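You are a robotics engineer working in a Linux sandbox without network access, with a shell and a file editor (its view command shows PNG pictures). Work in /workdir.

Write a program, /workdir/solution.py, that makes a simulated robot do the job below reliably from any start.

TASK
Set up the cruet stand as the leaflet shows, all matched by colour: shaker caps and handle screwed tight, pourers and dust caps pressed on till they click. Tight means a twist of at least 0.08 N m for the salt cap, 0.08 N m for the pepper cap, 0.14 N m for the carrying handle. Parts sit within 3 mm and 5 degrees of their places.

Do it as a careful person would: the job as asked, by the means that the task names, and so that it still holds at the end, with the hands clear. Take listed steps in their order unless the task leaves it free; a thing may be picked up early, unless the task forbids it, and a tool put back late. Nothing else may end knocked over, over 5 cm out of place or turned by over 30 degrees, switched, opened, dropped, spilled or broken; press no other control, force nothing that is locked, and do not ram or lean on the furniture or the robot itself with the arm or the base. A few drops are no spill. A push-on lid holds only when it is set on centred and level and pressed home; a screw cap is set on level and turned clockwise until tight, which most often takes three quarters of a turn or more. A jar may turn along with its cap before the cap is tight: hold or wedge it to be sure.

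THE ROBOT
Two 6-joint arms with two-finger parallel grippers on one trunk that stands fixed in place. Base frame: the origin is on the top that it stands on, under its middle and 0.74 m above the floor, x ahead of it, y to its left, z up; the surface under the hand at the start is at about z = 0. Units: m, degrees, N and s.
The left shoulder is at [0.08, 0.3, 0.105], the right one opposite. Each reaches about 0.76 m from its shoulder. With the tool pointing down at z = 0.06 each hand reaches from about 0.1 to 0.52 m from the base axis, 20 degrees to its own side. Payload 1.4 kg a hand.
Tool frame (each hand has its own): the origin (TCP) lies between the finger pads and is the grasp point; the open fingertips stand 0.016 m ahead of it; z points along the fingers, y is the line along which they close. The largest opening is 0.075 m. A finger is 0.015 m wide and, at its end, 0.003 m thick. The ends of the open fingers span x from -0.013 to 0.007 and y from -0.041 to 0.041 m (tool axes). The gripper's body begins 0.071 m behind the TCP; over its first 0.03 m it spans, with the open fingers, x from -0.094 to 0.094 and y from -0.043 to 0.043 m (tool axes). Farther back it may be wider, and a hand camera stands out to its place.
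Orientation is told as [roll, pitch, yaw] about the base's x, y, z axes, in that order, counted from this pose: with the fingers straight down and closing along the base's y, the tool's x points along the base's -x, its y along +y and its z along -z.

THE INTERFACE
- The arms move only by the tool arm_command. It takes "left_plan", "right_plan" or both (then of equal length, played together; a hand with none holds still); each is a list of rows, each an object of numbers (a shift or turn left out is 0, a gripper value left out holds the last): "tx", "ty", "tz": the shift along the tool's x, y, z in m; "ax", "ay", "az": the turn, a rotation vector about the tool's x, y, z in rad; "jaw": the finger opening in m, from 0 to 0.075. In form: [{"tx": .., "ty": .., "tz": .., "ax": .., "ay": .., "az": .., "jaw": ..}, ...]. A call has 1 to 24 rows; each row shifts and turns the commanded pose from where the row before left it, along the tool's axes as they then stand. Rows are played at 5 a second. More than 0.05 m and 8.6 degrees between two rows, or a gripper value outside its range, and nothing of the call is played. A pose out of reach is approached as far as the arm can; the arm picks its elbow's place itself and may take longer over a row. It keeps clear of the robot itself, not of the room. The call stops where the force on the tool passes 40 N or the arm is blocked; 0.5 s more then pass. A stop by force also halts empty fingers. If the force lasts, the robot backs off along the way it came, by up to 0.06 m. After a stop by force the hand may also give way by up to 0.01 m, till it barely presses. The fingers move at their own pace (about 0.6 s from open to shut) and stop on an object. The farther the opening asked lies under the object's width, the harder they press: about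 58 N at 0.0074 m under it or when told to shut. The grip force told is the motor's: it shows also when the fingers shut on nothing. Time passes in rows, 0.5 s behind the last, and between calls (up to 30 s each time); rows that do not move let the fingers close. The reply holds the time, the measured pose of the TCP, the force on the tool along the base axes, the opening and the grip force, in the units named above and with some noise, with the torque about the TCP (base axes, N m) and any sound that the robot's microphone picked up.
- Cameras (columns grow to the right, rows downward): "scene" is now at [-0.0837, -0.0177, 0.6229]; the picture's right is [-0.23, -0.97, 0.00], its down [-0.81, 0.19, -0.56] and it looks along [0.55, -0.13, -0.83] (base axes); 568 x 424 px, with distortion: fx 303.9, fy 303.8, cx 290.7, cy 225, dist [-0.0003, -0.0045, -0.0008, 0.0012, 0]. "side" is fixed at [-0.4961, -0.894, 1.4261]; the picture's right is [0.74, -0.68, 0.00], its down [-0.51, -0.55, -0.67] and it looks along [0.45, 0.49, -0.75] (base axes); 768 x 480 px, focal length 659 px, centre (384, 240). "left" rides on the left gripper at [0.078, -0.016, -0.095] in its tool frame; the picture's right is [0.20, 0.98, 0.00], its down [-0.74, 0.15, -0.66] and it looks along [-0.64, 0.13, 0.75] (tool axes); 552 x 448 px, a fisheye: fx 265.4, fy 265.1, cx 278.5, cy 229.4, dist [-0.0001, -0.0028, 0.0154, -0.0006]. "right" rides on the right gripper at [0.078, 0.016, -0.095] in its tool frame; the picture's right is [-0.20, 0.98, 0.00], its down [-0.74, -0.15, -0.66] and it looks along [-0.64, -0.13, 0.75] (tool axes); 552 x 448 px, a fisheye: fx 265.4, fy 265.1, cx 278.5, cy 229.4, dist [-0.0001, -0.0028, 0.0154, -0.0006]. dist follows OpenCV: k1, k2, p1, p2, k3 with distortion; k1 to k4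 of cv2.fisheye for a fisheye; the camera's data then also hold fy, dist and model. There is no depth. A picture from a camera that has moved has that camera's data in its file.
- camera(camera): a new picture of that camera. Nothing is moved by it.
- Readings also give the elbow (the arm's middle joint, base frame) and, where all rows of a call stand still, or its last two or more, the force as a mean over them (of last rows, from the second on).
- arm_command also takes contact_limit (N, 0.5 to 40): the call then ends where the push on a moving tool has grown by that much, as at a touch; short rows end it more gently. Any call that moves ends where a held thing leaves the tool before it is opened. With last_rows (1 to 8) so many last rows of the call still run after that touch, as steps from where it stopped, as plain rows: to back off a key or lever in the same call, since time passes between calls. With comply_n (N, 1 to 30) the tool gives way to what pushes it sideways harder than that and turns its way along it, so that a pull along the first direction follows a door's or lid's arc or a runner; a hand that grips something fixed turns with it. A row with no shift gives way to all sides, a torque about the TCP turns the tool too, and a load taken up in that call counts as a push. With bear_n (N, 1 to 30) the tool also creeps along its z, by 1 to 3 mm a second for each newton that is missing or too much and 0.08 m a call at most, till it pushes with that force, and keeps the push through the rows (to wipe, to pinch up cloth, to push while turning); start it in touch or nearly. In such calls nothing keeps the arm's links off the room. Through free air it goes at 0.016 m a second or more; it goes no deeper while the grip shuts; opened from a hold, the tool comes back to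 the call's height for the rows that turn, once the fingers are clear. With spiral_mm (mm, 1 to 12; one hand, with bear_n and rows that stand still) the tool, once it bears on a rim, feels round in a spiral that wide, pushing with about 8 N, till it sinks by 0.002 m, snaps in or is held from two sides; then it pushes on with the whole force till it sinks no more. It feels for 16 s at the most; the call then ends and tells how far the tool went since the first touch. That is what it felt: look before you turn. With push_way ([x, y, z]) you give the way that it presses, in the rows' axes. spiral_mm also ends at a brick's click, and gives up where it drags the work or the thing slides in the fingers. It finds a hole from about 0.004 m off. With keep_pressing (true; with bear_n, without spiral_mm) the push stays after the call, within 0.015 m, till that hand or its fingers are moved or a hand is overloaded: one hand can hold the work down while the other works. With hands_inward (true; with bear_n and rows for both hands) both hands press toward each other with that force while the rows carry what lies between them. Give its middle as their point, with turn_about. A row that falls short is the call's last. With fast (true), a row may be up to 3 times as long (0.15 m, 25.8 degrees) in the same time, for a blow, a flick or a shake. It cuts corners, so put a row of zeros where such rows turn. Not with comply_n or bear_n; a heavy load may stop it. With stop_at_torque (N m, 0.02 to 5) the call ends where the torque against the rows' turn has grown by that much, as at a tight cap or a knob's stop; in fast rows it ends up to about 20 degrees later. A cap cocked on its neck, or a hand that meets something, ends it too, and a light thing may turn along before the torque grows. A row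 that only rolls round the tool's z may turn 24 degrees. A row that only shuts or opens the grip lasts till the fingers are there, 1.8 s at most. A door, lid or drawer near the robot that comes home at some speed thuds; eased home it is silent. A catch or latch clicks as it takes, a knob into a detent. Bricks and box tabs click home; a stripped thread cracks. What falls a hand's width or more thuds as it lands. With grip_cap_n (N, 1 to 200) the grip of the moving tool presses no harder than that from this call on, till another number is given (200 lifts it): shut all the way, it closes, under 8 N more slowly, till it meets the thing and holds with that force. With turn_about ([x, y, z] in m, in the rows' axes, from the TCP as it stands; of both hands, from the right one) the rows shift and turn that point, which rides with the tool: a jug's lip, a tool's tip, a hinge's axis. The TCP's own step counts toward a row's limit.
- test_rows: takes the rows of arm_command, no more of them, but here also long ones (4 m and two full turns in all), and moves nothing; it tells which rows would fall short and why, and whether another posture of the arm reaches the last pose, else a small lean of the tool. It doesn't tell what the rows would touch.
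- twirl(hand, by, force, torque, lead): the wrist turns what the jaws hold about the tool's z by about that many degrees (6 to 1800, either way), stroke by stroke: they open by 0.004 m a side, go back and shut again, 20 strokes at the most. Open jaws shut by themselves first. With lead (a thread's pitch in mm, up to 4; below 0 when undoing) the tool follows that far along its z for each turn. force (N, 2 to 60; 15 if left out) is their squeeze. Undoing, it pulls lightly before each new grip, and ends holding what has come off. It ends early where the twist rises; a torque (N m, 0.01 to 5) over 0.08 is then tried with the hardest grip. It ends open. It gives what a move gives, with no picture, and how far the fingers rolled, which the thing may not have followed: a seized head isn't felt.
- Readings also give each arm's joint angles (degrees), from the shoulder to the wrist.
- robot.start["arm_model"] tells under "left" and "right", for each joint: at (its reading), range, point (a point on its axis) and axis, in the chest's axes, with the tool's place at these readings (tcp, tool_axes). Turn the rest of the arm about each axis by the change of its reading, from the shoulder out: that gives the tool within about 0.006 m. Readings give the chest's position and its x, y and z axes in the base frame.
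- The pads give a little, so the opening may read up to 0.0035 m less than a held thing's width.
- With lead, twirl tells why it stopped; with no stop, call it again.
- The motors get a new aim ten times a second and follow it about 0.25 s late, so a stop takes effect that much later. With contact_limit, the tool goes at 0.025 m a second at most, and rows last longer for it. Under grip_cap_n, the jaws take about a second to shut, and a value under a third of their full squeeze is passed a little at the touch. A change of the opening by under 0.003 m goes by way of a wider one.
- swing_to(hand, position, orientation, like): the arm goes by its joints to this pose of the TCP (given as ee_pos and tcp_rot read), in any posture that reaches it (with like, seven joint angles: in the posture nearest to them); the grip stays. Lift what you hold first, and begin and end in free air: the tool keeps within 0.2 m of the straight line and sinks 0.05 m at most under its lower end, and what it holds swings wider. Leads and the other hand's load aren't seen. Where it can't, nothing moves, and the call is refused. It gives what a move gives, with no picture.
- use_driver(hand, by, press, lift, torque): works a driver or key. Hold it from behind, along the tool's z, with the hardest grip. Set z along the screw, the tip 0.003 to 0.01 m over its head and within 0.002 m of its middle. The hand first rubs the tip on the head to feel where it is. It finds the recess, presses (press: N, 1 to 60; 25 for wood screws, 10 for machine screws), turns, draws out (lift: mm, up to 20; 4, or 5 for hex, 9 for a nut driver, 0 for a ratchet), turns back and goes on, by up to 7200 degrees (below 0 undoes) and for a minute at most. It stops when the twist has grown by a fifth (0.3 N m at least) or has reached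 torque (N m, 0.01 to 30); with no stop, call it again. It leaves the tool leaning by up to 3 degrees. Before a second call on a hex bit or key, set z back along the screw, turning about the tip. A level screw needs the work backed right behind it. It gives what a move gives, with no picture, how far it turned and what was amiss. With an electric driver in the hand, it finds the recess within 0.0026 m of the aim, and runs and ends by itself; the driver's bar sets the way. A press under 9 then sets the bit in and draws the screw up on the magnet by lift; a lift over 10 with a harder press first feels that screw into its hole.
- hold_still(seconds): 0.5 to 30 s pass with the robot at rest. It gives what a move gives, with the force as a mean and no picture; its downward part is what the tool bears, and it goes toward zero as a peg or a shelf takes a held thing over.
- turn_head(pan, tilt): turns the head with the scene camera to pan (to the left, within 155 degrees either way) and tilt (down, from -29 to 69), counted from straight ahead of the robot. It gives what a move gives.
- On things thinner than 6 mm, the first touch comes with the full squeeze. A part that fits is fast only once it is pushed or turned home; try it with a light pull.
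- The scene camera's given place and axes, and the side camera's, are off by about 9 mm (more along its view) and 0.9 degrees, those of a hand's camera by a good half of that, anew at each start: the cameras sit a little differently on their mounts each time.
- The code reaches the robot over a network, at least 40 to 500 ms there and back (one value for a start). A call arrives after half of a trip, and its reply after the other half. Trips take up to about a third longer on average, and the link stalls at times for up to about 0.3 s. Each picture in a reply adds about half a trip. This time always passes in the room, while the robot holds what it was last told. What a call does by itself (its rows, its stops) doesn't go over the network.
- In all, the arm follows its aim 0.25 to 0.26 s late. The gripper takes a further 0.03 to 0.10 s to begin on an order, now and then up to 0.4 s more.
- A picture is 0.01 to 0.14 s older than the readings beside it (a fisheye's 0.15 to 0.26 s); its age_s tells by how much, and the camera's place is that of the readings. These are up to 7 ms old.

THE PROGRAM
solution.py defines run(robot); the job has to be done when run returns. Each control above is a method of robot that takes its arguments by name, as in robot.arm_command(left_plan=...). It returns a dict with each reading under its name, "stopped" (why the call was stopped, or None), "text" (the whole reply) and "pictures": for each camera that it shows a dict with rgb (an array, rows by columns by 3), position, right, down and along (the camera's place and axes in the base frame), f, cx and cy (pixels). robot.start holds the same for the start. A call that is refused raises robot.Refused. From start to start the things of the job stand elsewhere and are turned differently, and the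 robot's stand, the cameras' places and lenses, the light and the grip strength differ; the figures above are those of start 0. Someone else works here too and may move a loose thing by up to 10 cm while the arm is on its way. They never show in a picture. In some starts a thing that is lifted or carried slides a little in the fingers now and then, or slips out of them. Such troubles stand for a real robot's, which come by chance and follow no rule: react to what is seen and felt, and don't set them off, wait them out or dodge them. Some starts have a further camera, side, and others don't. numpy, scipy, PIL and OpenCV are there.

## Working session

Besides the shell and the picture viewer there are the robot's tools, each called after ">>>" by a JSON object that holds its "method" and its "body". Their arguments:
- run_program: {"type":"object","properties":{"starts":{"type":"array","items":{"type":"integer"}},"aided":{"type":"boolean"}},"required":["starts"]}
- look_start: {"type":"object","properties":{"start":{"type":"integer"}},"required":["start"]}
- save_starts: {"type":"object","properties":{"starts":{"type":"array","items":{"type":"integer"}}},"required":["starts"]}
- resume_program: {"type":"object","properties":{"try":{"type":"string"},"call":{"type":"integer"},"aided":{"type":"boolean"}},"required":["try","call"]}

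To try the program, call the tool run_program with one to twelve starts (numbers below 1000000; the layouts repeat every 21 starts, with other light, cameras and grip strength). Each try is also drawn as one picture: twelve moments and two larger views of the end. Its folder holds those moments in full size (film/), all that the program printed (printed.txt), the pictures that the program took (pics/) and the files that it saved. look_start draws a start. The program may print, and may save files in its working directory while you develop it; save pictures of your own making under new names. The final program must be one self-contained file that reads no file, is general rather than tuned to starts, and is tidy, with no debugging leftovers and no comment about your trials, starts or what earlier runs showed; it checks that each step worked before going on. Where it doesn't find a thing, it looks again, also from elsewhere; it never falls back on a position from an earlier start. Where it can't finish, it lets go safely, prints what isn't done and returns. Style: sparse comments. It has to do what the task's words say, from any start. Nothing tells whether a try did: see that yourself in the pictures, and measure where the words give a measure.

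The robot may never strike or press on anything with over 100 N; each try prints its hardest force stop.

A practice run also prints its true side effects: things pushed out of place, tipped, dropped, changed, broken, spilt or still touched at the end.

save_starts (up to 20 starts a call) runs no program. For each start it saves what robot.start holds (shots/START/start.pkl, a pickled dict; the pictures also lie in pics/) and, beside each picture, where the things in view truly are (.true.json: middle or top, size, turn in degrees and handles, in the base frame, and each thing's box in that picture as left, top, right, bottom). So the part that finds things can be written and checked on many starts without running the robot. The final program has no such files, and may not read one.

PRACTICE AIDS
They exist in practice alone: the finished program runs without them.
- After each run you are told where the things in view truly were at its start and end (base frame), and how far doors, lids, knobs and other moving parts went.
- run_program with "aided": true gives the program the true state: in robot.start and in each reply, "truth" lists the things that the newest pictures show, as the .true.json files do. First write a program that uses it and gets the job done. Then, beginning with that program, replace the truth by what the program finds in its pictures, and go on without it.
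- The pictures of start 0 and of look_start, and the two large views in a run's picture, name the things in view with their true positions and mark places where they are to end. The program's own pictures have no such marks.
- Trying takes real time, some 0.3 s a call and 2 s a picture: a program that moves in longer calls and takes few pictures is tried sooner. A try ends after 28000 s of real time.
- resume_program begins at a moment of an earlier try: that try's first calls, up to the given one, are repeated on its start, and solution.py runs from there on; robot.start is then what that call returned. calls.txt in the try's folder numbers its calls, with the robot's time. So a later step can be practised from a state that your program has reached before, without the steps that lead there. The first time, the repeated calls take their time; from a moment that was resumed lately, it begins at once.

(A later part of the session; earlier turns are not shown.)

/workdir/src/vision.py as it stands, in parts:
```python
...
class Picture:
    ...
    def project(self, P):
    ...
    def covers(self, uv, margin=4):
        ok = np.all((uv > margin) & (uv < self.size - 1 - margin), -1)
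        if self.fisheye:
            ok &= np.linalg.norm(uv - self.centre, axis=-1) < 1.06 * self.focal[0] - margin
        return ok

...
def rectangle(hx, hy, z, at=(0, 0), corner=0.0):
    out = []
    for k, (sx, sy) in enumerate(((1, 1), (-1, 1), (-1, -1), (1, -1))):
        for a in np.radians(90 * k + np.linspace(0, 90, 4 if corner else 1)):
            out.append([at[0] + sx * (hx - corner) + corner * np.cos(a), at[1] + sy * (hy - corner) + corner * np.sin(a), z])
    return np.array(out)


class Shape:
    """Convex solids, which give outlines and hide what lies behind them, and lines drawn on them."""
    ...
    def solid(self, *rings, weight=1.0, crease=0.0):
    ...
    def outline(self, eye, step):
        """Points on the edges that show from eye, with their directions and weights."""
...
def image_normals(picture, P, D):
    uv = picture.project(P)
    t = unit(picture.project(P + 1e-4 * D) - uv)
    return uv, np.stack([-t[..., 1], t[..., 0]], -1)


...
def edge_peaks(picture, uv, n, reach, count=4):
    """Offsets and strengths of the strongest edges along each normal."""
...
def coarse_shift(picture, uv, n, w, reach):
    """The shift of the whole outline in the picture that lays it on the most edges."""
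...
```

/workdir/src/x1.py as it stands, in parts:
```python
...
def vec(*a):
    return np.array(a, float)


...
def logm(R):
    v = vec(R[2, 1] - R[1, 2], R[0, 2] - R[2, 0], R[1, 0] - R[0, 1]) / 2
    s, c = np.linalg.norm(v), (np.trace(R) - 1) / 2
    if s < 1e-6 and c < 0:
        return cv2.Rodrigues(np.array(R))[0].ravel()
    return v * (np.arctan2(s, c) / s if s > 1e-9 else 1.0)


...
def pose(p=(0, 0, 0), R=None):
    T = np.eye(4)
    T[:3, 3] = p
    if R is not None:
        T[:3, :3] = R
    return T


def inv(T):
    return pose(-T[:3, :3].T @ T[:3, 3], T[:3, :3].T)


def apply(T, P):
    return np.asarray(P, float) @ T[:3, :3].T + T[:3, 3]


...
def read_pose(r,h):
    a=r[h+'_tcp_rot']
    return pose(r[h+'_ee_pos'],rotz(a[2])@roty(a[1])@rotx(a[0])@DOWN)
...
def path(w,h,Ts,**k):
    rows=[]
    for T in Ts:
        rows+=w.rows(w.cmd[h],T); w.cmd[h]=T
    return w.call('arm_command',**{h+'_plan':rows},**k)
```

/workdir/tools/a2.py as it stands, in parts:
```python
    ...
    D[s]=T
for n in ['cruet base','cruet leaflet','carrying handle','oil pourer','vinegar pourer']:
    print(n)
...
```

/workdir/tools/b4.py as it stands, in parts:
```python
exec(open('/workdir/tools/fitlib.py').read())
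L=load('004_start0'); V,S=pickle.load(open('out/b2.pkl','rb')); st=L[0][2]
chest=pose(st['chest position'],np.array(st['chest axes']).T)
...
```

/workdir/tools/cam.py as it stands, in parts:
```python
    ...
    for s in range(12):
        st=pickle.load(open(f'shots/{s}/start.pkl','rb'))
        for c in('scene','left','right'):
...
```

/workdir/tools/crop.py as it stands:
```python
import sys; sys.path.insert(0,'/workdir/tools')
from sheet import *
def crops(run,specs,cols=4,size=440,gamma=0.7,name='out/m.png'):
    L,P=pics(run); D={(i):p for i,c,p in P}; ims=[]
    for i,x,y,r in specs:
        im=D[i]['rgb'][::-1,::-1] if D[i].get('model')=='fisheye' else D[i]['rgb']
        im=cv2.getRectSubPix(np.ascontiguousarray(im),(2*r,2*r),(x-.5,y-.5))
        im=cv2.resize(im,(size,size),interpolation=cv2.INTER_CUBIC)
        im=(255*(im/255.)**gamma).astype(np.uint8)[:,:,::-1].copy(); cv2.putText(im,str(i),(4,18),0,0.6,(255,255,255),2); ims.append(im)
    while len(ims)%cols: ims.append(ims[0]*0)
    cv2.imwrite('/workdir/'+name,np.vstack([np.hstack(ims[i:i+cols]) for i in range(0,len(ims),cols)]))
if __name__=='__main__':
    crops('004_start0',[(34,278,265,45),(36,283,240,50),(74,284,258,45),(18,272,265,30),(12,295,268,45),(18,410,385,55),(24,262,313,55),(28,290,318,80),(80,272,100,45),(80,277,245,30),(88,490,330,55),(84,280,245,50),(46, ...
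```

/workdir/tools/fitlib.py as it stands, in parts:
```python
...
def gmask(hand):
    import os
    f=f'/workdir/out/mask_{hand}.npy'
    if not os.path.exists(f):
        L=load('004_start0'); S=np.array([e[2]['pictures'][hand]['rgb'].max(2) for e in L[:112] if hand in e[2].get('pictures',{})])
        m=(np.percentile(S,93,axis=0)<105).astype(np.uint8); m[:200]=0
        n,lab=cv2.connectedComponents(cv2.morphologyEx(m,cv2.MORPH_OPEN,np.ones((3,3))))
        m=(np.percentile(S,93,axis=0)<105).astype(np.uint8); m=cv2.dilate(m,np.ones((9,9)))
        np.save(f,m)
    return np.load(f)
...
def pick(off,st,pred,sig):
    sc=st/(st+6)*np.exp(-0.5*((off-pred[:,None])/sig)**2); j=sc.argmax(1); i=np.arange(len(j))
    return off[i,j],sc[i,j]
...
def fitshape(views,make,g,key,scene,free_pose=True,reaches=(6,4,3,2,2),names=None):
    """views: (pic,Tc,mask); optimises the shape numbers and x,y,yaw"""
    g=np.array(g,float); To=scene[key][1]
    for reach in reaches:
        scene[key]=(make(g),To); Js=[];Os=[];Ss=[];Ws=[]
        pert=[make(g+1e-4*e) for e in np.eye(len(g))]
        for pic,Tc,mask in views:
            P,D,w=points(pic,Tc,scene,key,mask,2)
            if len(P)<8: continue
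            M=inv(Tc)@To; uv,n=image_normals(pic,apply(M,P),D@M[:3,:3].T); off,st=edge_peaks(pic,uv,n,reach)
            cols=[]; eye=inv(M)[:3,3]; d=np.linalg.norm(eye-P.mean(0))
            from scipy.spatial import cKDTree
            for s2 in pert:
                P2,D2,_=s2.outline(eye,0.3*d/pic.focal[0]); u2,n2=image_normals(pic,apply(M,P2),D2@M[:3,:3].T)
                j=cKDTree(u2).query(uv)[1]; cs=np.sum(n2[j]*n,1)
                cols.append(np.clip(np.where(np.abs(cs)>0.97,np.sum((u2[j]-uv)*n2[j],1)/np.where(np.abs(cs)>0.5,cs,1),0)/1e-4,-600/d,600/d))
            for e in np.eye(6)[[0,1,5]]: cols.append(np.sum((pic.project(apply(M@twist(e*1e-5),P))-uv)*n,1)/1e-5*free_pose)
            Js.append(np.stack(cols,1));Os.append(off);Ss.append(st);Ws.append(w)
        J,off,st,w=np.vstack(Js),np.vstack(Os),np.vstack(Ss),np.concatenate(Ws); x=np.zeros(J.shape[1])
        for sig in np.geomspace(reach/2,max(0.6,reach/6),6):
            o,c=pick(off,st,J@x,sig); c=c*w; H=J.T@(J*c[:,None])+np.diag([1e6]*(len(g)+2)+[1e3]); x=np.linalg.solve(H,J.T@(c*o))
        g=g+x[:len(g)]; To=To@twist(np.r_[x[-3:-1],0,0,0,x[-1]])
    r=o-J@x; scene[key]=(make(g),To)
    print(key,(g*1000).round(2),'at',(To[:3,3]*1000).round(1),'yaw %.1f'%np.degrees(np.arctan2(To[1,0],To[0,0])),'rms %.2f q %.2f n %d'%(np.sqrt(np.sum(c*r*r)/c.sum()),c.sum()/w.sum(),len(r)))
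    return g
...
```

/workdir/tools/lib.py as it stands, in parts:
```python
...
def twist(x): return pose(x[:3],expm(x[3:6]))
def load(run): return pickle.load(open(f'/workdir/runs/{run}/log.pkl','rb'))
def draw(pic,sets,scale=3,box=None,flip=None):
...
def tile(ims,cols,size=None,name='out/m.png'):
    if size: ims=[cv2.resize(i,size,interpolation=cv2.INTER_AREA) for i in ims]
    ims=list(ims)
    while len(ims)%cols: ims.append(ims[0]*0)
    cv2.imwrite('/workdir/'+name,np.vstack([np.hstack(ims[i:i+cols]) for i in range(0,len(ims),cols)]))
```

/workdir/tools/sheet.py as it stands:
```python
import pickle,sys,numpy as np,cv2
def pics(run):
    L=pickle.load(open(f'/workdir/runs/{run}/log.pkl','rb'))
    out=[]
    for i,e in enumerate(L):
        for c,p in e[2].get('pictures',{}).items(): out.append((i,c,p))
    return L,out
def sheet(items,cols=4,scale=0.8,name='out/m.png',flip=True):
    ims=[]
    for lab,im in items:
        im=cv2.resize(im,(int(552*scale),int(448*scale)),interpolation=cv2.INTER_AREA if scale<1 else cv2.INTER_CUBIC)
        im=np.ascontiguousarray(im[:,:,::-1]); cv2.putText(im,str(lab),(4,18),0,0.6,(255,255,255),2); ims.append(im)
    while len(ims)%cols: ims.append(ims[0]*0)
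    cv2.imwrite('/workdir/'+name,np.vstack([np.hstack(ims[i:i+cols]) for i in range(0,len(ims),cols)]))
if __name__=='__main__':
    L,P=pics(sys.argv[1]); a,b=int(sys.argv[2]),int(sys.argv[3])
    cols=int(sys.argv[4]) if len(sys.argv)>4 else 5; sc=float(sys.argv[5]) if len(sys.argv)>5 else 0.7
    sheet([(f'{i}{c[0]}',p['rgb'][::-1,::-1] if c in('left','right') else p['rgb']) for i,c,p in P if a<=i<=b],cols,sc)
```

View /workdir/out/m.png

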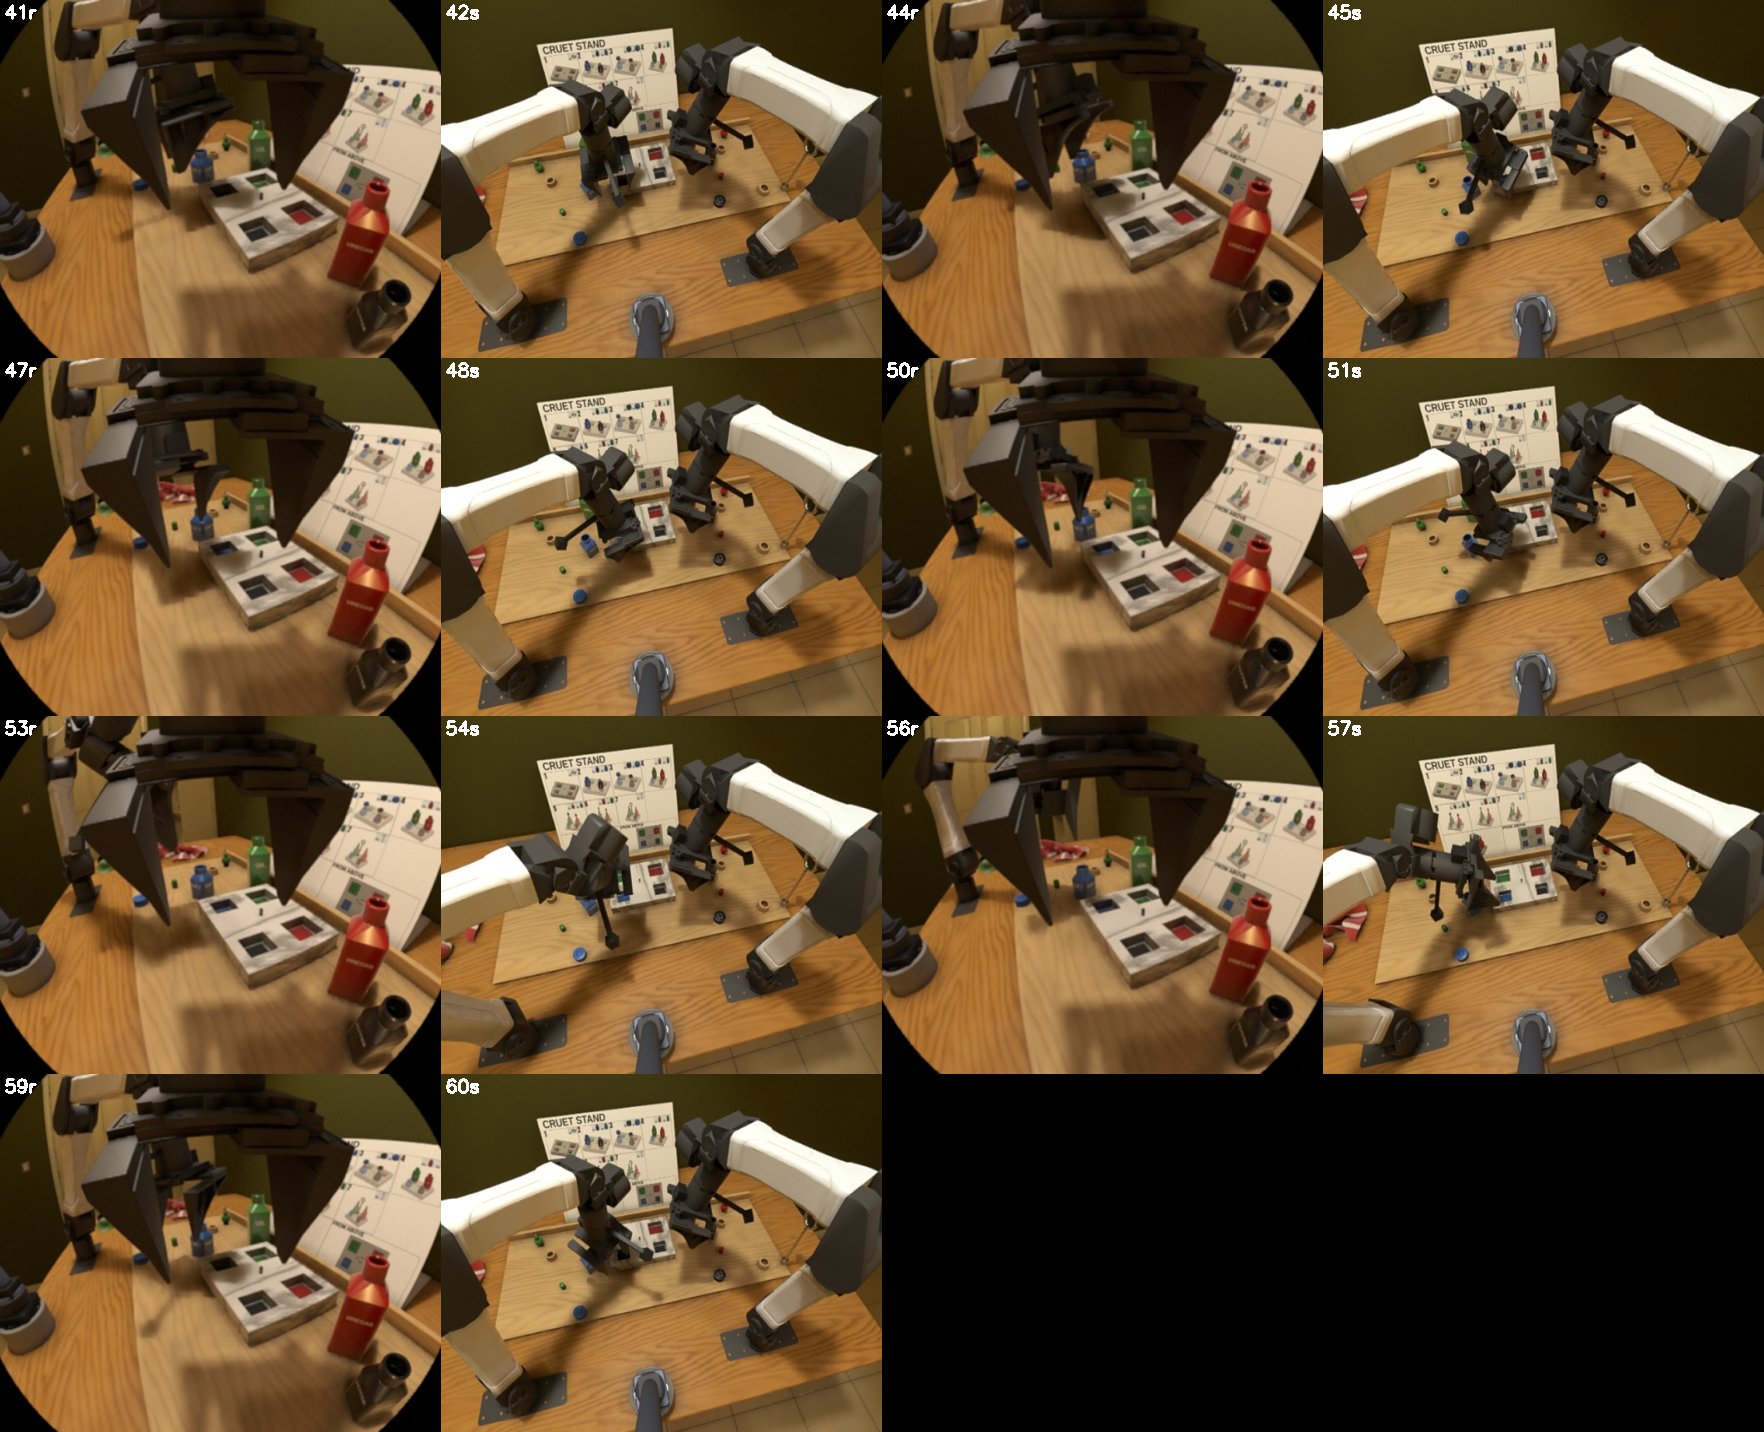

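```bash
cd /workdir && python -c "
import sys; sys.path.insert(0,'tools')
from crop import *
crops('006_start0',[(41,240,170,70),(44,240,160,70),(47,240,160,70),(50,240,160,70),(59,245,165,70),(56,220,110,70),(57,170,200,70),(60,220,220,70)],4,460,0.5)
"; python - <<'EOF'
exec(open('/workdir/tools/fitlib.py').read())
L=load('006_start0')
for i in (41,44,47,50,53,56,59):
    r=[e[2] for e in L[:i] if 'left_width' in e[2]][-1]; print(i,r['left_ee_pos'],r['left_tcp_rot'],r['left_width'],r['right_ee_pos'],r['right_tcp_rot'])
EOF
```

```text
41 [0.297, 0.0444, 0.1106] [0.1, -8.7, -0.5] 0.0751 [0.3001, -0.1714, 0.1613] [-0.5, -24.2, 79.7]
44 [0.304, 0.0425, 0.1044] [0.9, -13.6, -43.9] 0.0751 [0.3001, -0.1714, 0.1612] [-0.5, -24.2, 79.7]
47 [0.3041, 0.0415, 0.1036] [0.4, -14.3, -88.8] 0.0751 [0.3001, -0.1715, 0.1612] [-0.5, -24.2, 79.7]
50 [0.3014, 0.0444, 0.1108] [0.7, -14.2, -129.0] 0.0751 [0.3002, -0.1716, 0.1612] [-0.5, -24.2, 79.7]
53 [0.2983, 0.0415, 0.1654] [-0.1, -44.3, -10.9] 0.0751 [0.3002, -0.1716, 0.1611] [-0.5, -24.2, 79.7]
56 [0.3002, 0.0406, 0.1656] [0.2, -59.4, -89.1] 0.0751 [0.3002, -0.1717, 0.1611] [-0.5, -24.2, 79.7]
59 [0.2978, 0.0404, 0.1109] [-0.6, -10.5, 38.8] 0.0751 [0.3002, -0.1718, 0.161] [-0.5, -24.2, 79.7]
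```

View /workdir/out/m.png

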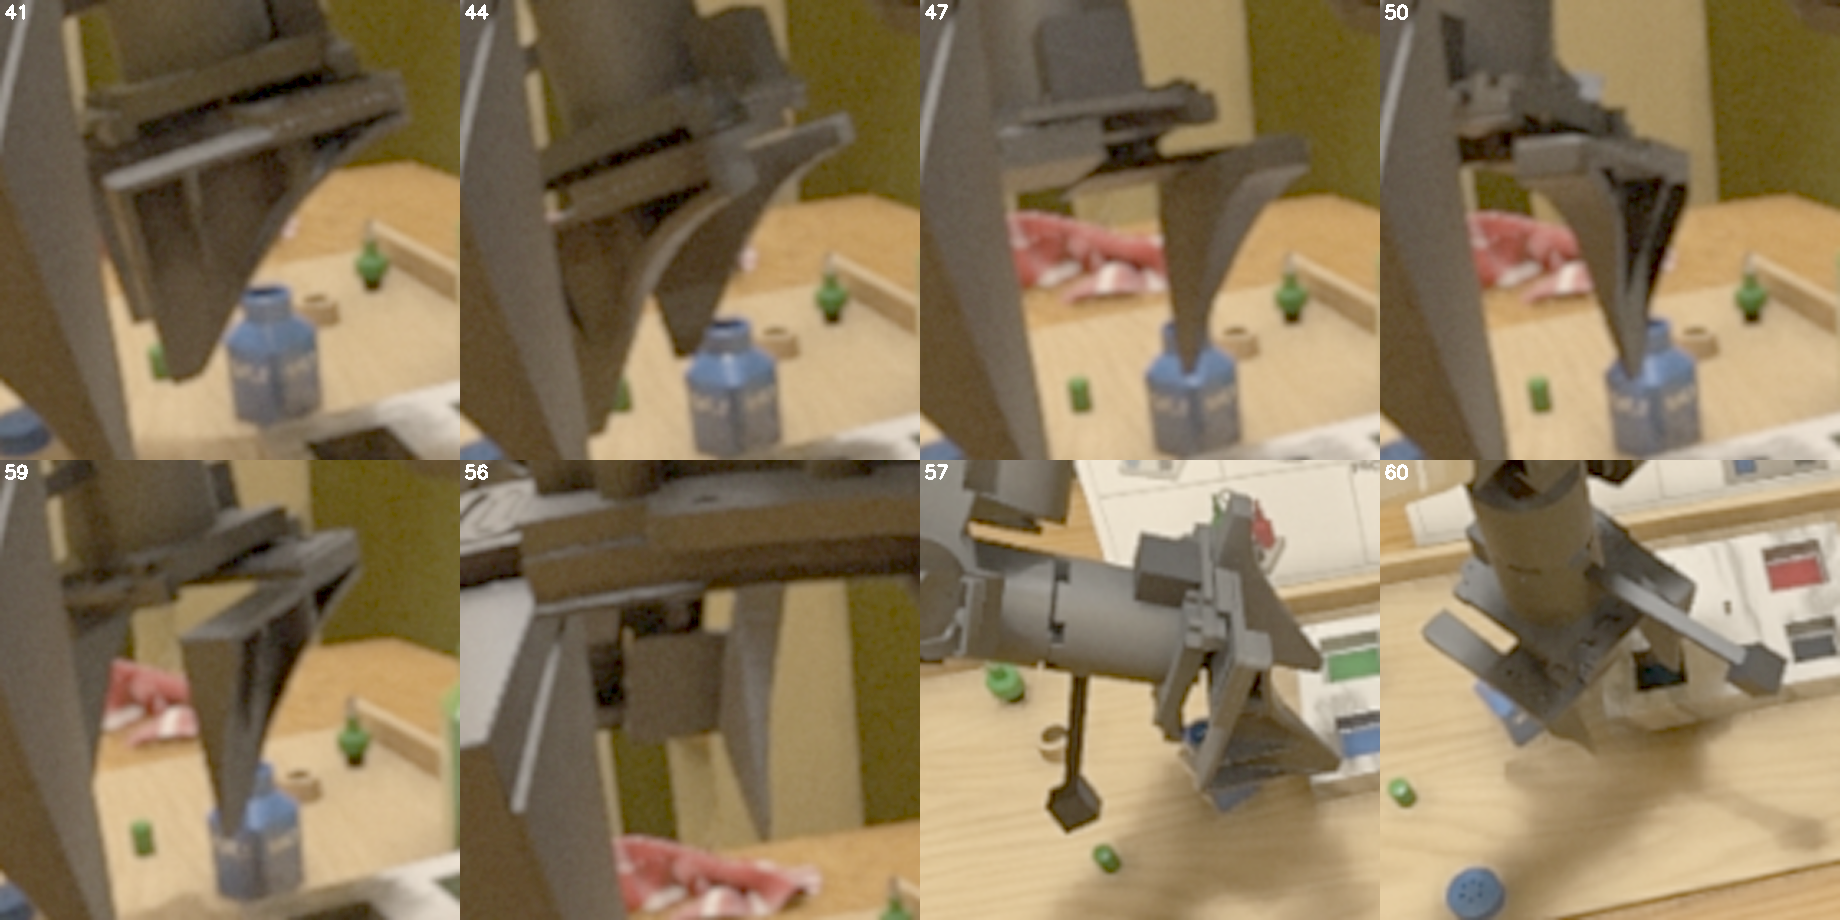

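```bash
cd /workdir && cat > tools/c3.py <<'EOF'
exec(open('/workdir/tools/fitlib.py').read())
from scipy.spatial import cKDTree
def finger_levels(g):
    zt,xf0,xb0,t0, zk,xf1,xb1,t1, xb2, zc,xf3,xb3,t3=g
    f=(-0.033-zk)/(zc-zk)
    return [(zt,xf0,xb0,t0),(zk,xf1,xb1,t1),(-0.033,xf1+f*(xf3-xf1),xb2,t1+f*(t3-t1)),(zc,xf3,xb3,t3),(-0.062,xf3,-0.09,t3)]
def grip(g,w):
    s=Shape()
    for sg in(1,-1):
        R=[np.array([[x,sg*(w/2+y),z] for x,y in((xf,0),(xf,t),(xb,0),(xb,t*0.5))]) for z,xf,xb,t in finger_levels(g)]
        for k in range(4): s.solid(R[k],R[k+1],weight=1.0 if k<3 else 0)
    s.solid(rectangle(.052,.046,-.0615,(-.041,0)),rectangle(.052,.046,-.085,(-.041,0)),weight=0)
    return s
g=np.array([16,6,-6,3,-10,7,-19,6.5,-38,-54,7,-70,23])/1000
views=[];blocks={}
def add(key,p,r,h):
    pic=Picture(p); M=inv(read_pose(r,h))@pic.given
    blocks.setdefault(key,[M,M.copy()]); views.append((key,pic,round(r[h+'_width'],4)))
L=load('006_start0')
for i in list(range(8,21,2))+list(range(25,38,2)):
    h,p=list(L[i][2]['pictures'].items())[0]; add((0,h),p,[e[2] for e in L[:i] if 'left_width' in e[2]][-1],h)
for s in range(1,40):
    st=pickle.load(open(f'shots/{s}/start.pkl','rb'))
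    for h in('left','right'): add((s,h),st['pictures'][h],st,h)
PR=np.diag(1/np.array([.003]*3+[.006]*3)**2)
for key,pic,w in views:
    if (key[0] or w>0.07):
        M=blocks[key][0]; P,D,ww=grip(g,w).outline(M[:3,3],.001); uv,n=image_normals(pic,apply(inv(M),P),D@M[:3,:3]); sft=coarse_shift(pic,uv,n,ww,24)
        blocks[key][1]=M@pose(np.r_[-sft/265*.11,0])
keys=list(blocks)
for reach in(10,6,4,3,3,2,2):
    rows=[];cache={}
    for key,pic,w in views:
        M=blocks[key][1]; wk=round(w,3) if key[0] else w
        if wk not in cache: cache[wk]=[grip(g,wk)]+[grip(g+1e-4*e,wk) for e in np.eye(len(g))]
        S=cache[wk]; P,D,ww=S[0].outline(M[:3,3],.0012); Pc=apply(inv(M),P)
        uv,n=image_normals(pic,Pc,D@M[:3,:3]); off,stg=edge_peaks(pic,uv,n,reach); cols=[]
        for s2 in S[1:]:
            P2,D2,_=s2.outline(M[:3,3],.0003); u2,n2=image_normals(pic,apply(inv(M),P2),D2@M[:3,:3]); j=cKDTree(u2).query(uv)[1]; cs=np.sum(n2[j]*n,1)
            cols.append(np.clip(np.where(np.abs(cs)>0.99,np.sum((u2[j]-uv)*n2[j],1)/np.where(np.abs(cs)>.5,cs,1),0)/1e-4,-5000,5000))
        J=np.zeros((len(P),len(g)+6*len(keys))); J[:,:len(g)]=np.stack(cols,1); b=len(g)+6*keys.index(key)
        J[:,b:b+6]=np.stack([np.sum((pic.project(apply(inv(twist(e*1e-5)),Pc))-uv)*n,1)/1e-5 for e in np.eye(6)],1)
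        rows.append((J,off,stg))
    J,off,stg=[np.vstack(a) for a in zip(*rows)]; x=np.zeros(J.shape[1])
    H0=np.zeros((len(x),len(x))); b0=np.zeros(len(x)); H0[:len(g),:len(g)]=np.eye(len(g))*3e5
    for k,key in enumerate(keys):
        b=len(g)+6*k; E=inv(blocks[key][0])@blocks[key][1]; H0[b:b+6,b:b+6]=PR; b0[b:b+6]=-PR@np.r_[E[:3,3],logm(E[:3,:3])]
    for sig in np.geomspace(reach/2,max(.6,reach/6),5):
        o,c=pick(off,stg,J@x,sig); c=c*0.5; x=np.linalg.solve(J.T@(J*c[:,None])+H0,J.T@(c*o)+b0)
    g=g+x[:len(g)]
    for k,key in enumerate(keys): blocks[key][1]=blocks[key][1]@twist(x[len(g)+6*k:][:6])
    r=o-J@x; print(reach,(g*1000).round(1),'rms %.2f q %.2f'%(np.sqrt(np.sum(c*r*r)/c.sum()),2*c.mean()))
E=np.array([np.r_[(inv(a)@b)[:3,3]*1000,np.degrees(logm((inv(a)@b)[:3,:3]))] for a,b in blocks.values()])
print(E[:2],E.mean(0),E.std(0),np.abs(E).max(0))
pickle.dump((g,blocks),open('out/c3.pkl','wb'))
ims=[]
for k in(0,3,7,12,20,31):
    key,pic,w=views[k]; M=blocks[key][1]; P=grip(g,w).outline(M[:3,3],.0015)[0]
    ims.append(draw(pic,[(pic.project(apply(inv(M),P)),(255,0,255))],scale=2,box=(90,160,480,400)))
tile(ims,2)
EOF
time python tools/c3.py
```

```text
10 [ 11.6   7.   -4.7   2.8  -7.9   6.2 -20.5   5.8 -35.9 -56.4   7.7 -70.2  23.5] rms 0.86 q 0.48
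6 [ 10.8   6.6  -4.8   3.1  -7.6   6.2 -20.    5.1 -36.5 -57.1   7.9 -69.3  23.1] rms 0.56 q 0.44
4 [ 10.8   6.5  -4.8   3.2  -7.7   6.1 -20.    5.1 -36.5 -57.7   8.6 -69.1  22.5] rms 0.41 q 0.39
3 [ 10.9   6.5  -4.8   3.2  -8.1   6.3 -20.3   4.9 -36.5 -58.    9.  -68.5  22.2] rms 0.37 q 0.38
3 [ 10.9   6.5  -4.8   3.2  -8.5   6.5 -20.5   4.9 -36.4 -58.2   9.2 -68.5  22.1] rms 0.37 q 0.38
2 [ 11.    6.6  -4.7   3.3  -8.6   6.9 -20.6   4.5 -36.5 -58.2   9.4 -68.6  22.1] rms 0.36 q 0.38
2 [ 11.1   6.5  -4.8   3.3  -8.6   7.1 -20.7   4.2 -36.5 -58.3   9.3 -68.5  22.2] rms 0.36 q 0.39
[[-2.11   5.107 -1.33  -0.389 -0.638  0.087]
 [ 3.541  1.446 -6.927 -0.242  0.63   0.12 ]] [ 0.19   2.176 -2.261 -0.058  0.011 -0.016] [2.994 2.612 4.344 0.139 0.162 0.29 ] [ 8.514  8.91  11.508  0.389  0.638  0.723]
real	0m37.545s
user	0m41.005s
sys	0m2.592s
```

View /workdir/out/m.png

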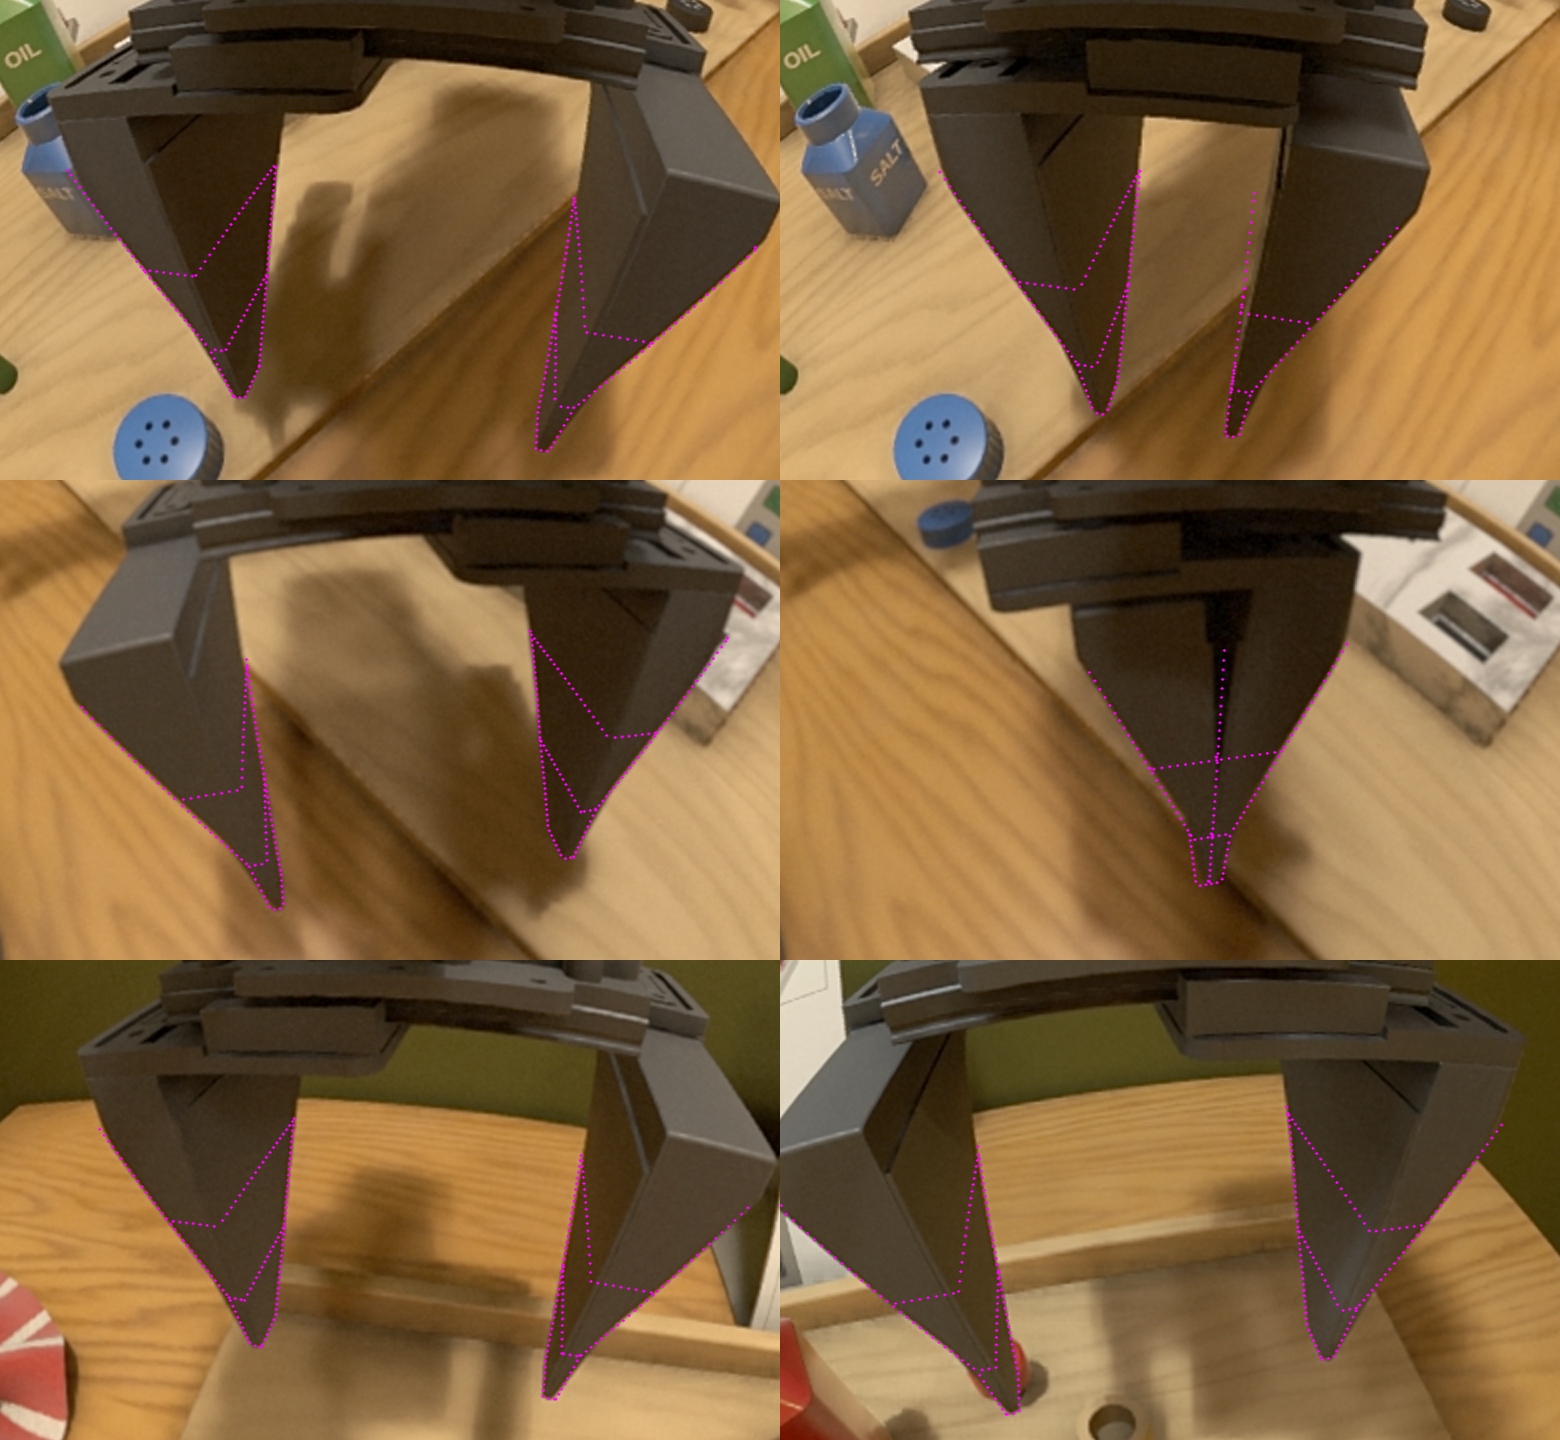

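```bash
cd /workdir && python - <<'EOF'
s=open('tools/c3.py').read()
a=s.index('def finger_levels'); b=s.index('views=[]')
s=s[:a]+'''def finger_levels(g):
    zt,xf0,xb0,t0, zk,xf1,xb1,t1, xb2, xf3,xb3,t3,t2,i0,i1,i2,i3=g
    return [(zt,xf0,xb0,t0,i0),(zk,xf1,xb1,t1,i1),(-0.028,(xf1+xf3)/2,xb2,t2,i2),(-0.052,xf3,xb3,t3,i3),(-0.06,xf3,-0.09,t3,i3)]
def grip(g,w):
    s=Shape()
    for sg in(1,-1):
        R=[np.array([[x,sg*(w/2+y),z] for x,y in((xf,i),(xf,t),(xb,i),(xb,i+0.003))]) for z,xf,xb,t,i in finger_levels(g)]
        for k in range(4): s.solid(R[k],R[k+1],weight=1.0 if k<3 else 0)
    s.edges=s.edges[(np.abs(s.edges[:,2]-s.edges[:,5])>1e-4)|(s.edges[:,2]>0.005)]
    s.solid(rectangle(.052,.046,-.0595,(-.041,0)),rectangle(.052,.046,-.085,(-.041,0)),weight=0)
    return s
g=np.array([14.2,6.5,-4.8,3.3,-5.5,7,-20,4.5,-35,9,-68,21,12.5,0,0,0.5,1])/1000
'''+s[b:]
s=s.replace("for reach in(10,6,4,3,3,2,2)","for reach in(10,6,4,3,3,3,2,2,2)").replace("*3e5","*1e5")
open('tools/c3.py','w').write(s)
EOF
time python tools/c3.py
```

```text
10 [ 13.6   6.7  -4.8   2.8  -8.8   7.6 -23.1   5.6 -39.6   7.7 -65.8  22.7  12.7  -0.1   0.1   1.3   2.8] rms 0.48 q 0.69
6 [ 13.9   6.8  -5.    2.6 -11.    7.3 -26.    6.4 -41.2   7.4 -66.3  23.1  13.   -0.1   0.3   1.6   2.9] rms 0.31 q 0.68
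4 [ 14.2   6.8  -5.2   2.6 -11.9   7.2 -27.2   6.9 -41.7   7.2 -66.5  23.5  13.5  -0.    0.5   1.7   3.1] rms 0.25 q 0.66
3 [ 14.6   6.6  -5.5   2.6 -11.9   6.9 -28.    7.1 -42.6   6.9 -66.3  23.8  13.8   0.    0.6   1.9   3.1] rms 0.24 q 0.65
3 [ 14.9   6.5  -5.6   2.6 -11.8   6.8 -28.3   7.2 -42.9   6.7 -66.8  23.9  14.    0.    0.7   1.9   3.1] rms 0.24 q 0.65
3 [ 14.9   6.3  -5.8   2.7 -11.9   6.7 -28.5   7.2 -43.1   6.6 -66.7  23.9  14.    0.    0.7   1.9   3.1] rms 0.24 q 0.65
2 [ 14.9   6.3  -5.8   2.7 -11.9   6.6 -28.6   7.3 -43.1   6.6 -66.7  23.9  14.    0.    0.7   1.9   3.1] rms 0.23 q 0.65
2 [ 15.    6.2  -5.9   2.7 -11.8   6.5 -28.7   7.3 -43.4   6.5 -66.8  24.   14.    0.1   0.7   1.9   3.2] rms 0.23 q 0.65
2 [ 15.    6.2  -6.    2.7 -11.8   6.5 -28.7   7.3 -43.4   6.5 -66.9  24.   14.    0.1   0.7   2.    3.2] rms 0.23 q 0.65
[[-2.863  2.623  1.726 -0.475 -0.397  0.245]
 [ 4.391 -1.033 -3.918 -0.256  0.36  -0.101]] [ 0.141  0.074  0.106 -0.014  0.009 -0.01 ] [3.045 2.665 4.736 0.183 0.147 0.266] [ 8.305  6.674 12.254  0.478  0.471  0.679]
real	0m35.868s
user	0m39.505s
sys	0m2.064s
```

View /workdir/out/m.png

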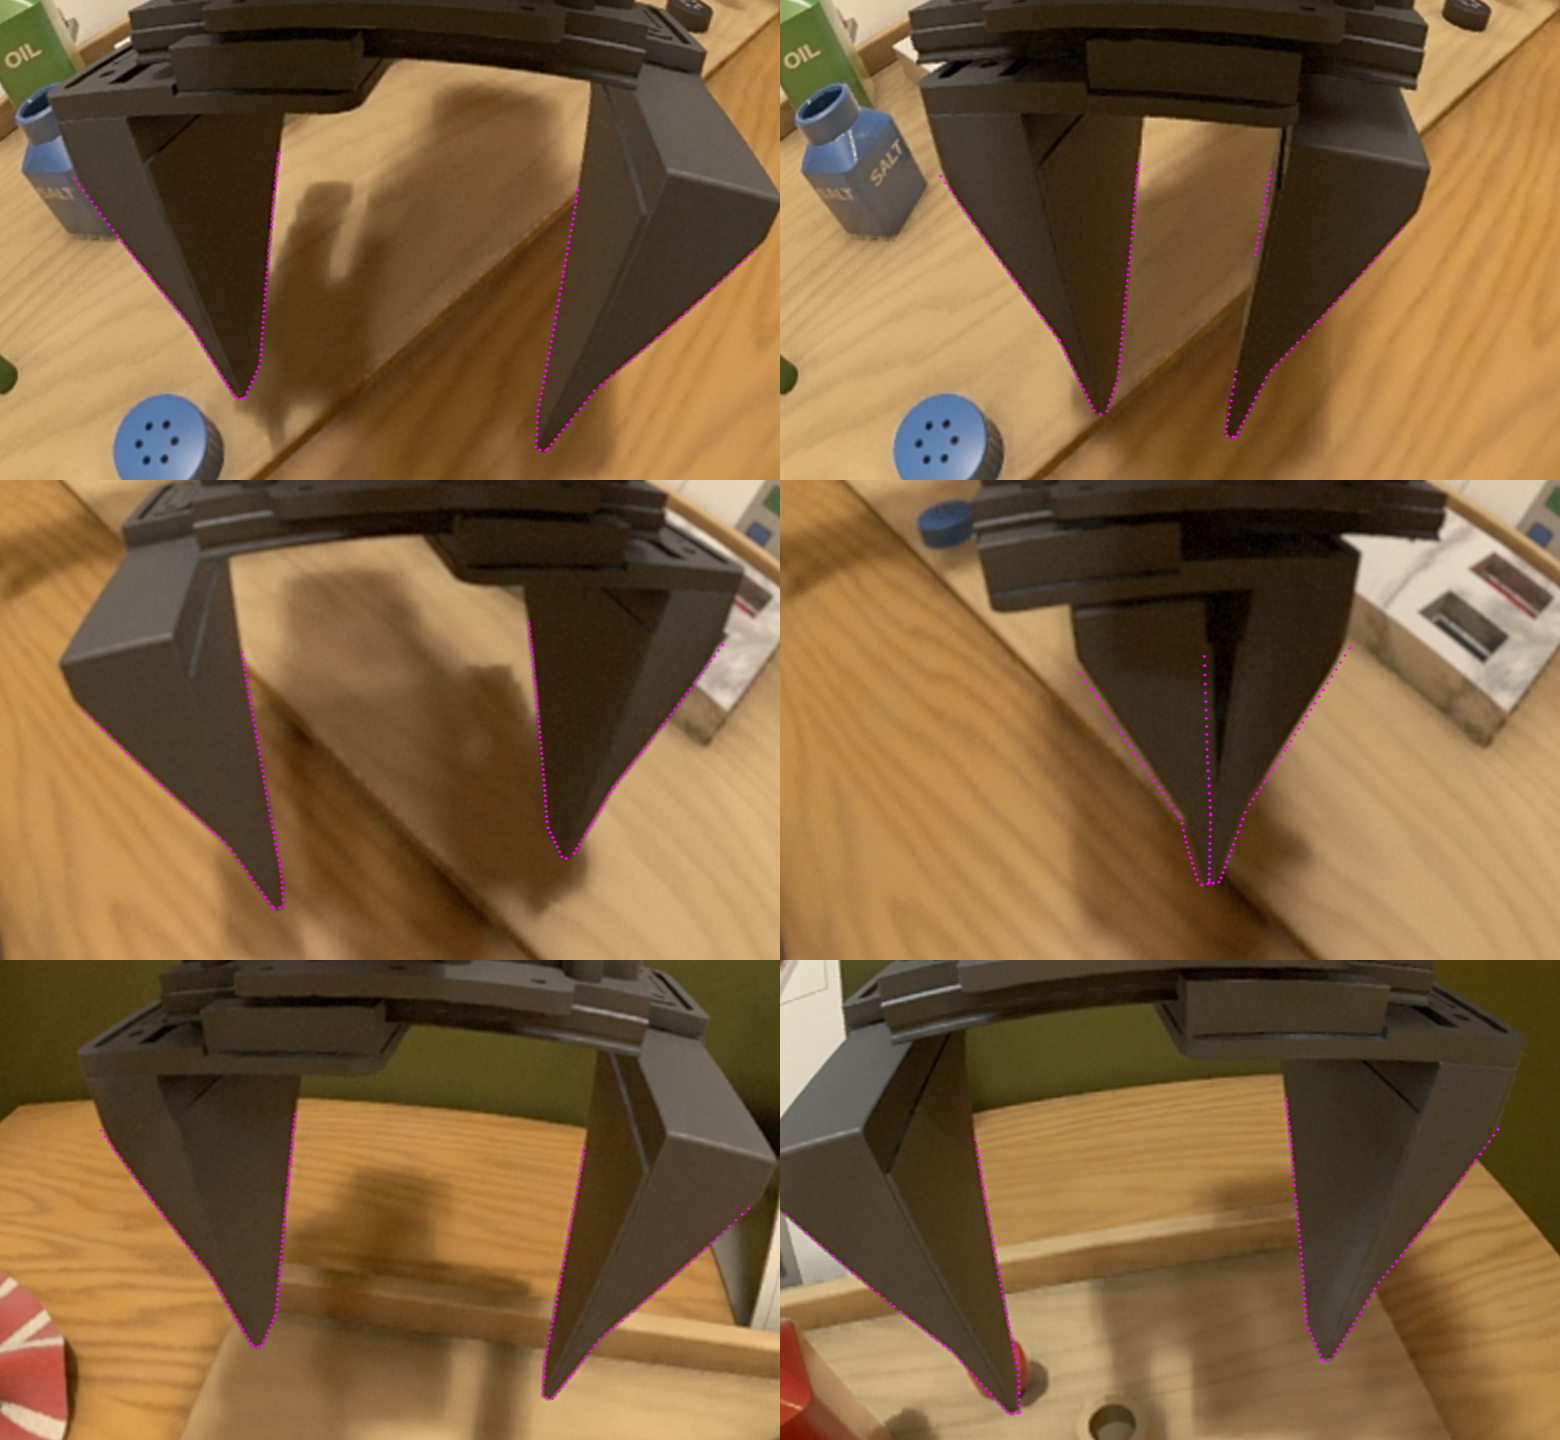

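```bash
cd /workdir
cat > tools/c4.py <<'EOF'
exec(open('/workdir/tools/fitlib.py').read())
L=load('004_start0'); V,S=pickle.load(open('out/b2.pkl','rb')); T={t['name']:t for t in L[0][2]['truth']}
for n in('oil pourer','vinegar pourer','carrying handle'): print(T[n])
ims=[]
def best(P,n,lo=0,hi=112):
    c=[]
    for i,v in V.items():
        if not lo<=i<hi: continue
        pic=Picture(L[i][2]['pictures'][v[1]]); Pc=apply(inv(v[0]),P); uv=pic.project(Pc)
        if pic.covers(uv,25) and Pc[2]>0 and not gmask(v[1])[int(uv[1]),int(uv[0])]: c.append((np.linalg.norm(Pc),i,uv,pic))
    return sorted(c,key=lambda a:a[0])[:n]
for P,n,rad,hi in[(T['oil pourer']['centre'],3,.04,112),(T['vinegar pourer']['centre'],3,.04,112),([.244,-.463,.19],2,.045,82),([.244,-.463,.025],2,.035,82),([.407,-.038,.045],2,.025,112)]:
    for d,i,uv,pic in best(vec(*P),n,0,hi):
        r=int(rad/d*265); im=cv2.getRectSubPix(pic.rgb,(2*r,2*r),tuple(map(float,uv)))[::-1,::-1,::-1]
        im=cv2.resize((255*(im/255)**.7).astype(np.uint8),(450,450),interpolation=cv2.INTER_CUBIC); cv2.putText(im,f'{i} {d:.2f}',(4,18),0,.6,(255,255,255),2); ims.append(im)
tile(ims,4)
EOF
python tools/c4.py
```

```text
{'name': 'oil pourer', 'centre': [0.484, 0.285, 0.039], 'size': [0.026, 0.026, 0.054], 'yaw': -79.0, 'tilt': 0, 'foot_top_z': [0.012, 0.066]}
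{'name': 'vinegar pourer', 'centre': [0.484, -0.353, 0.039], 'size': [0.026, 0.026, 0.054], 'yaw': -62.0, 'tilt': 0, 'foot_top_z': [0.012, 0.066]}
{'name': 'carrying handle', 'centre': [0.244, -0.463, 0.113], 'size': [0.052, 0.02, 0.202], 'yaw': -2.0, 'tilt': 0, 'foot_top_z': [0.012, 0.214]}
```

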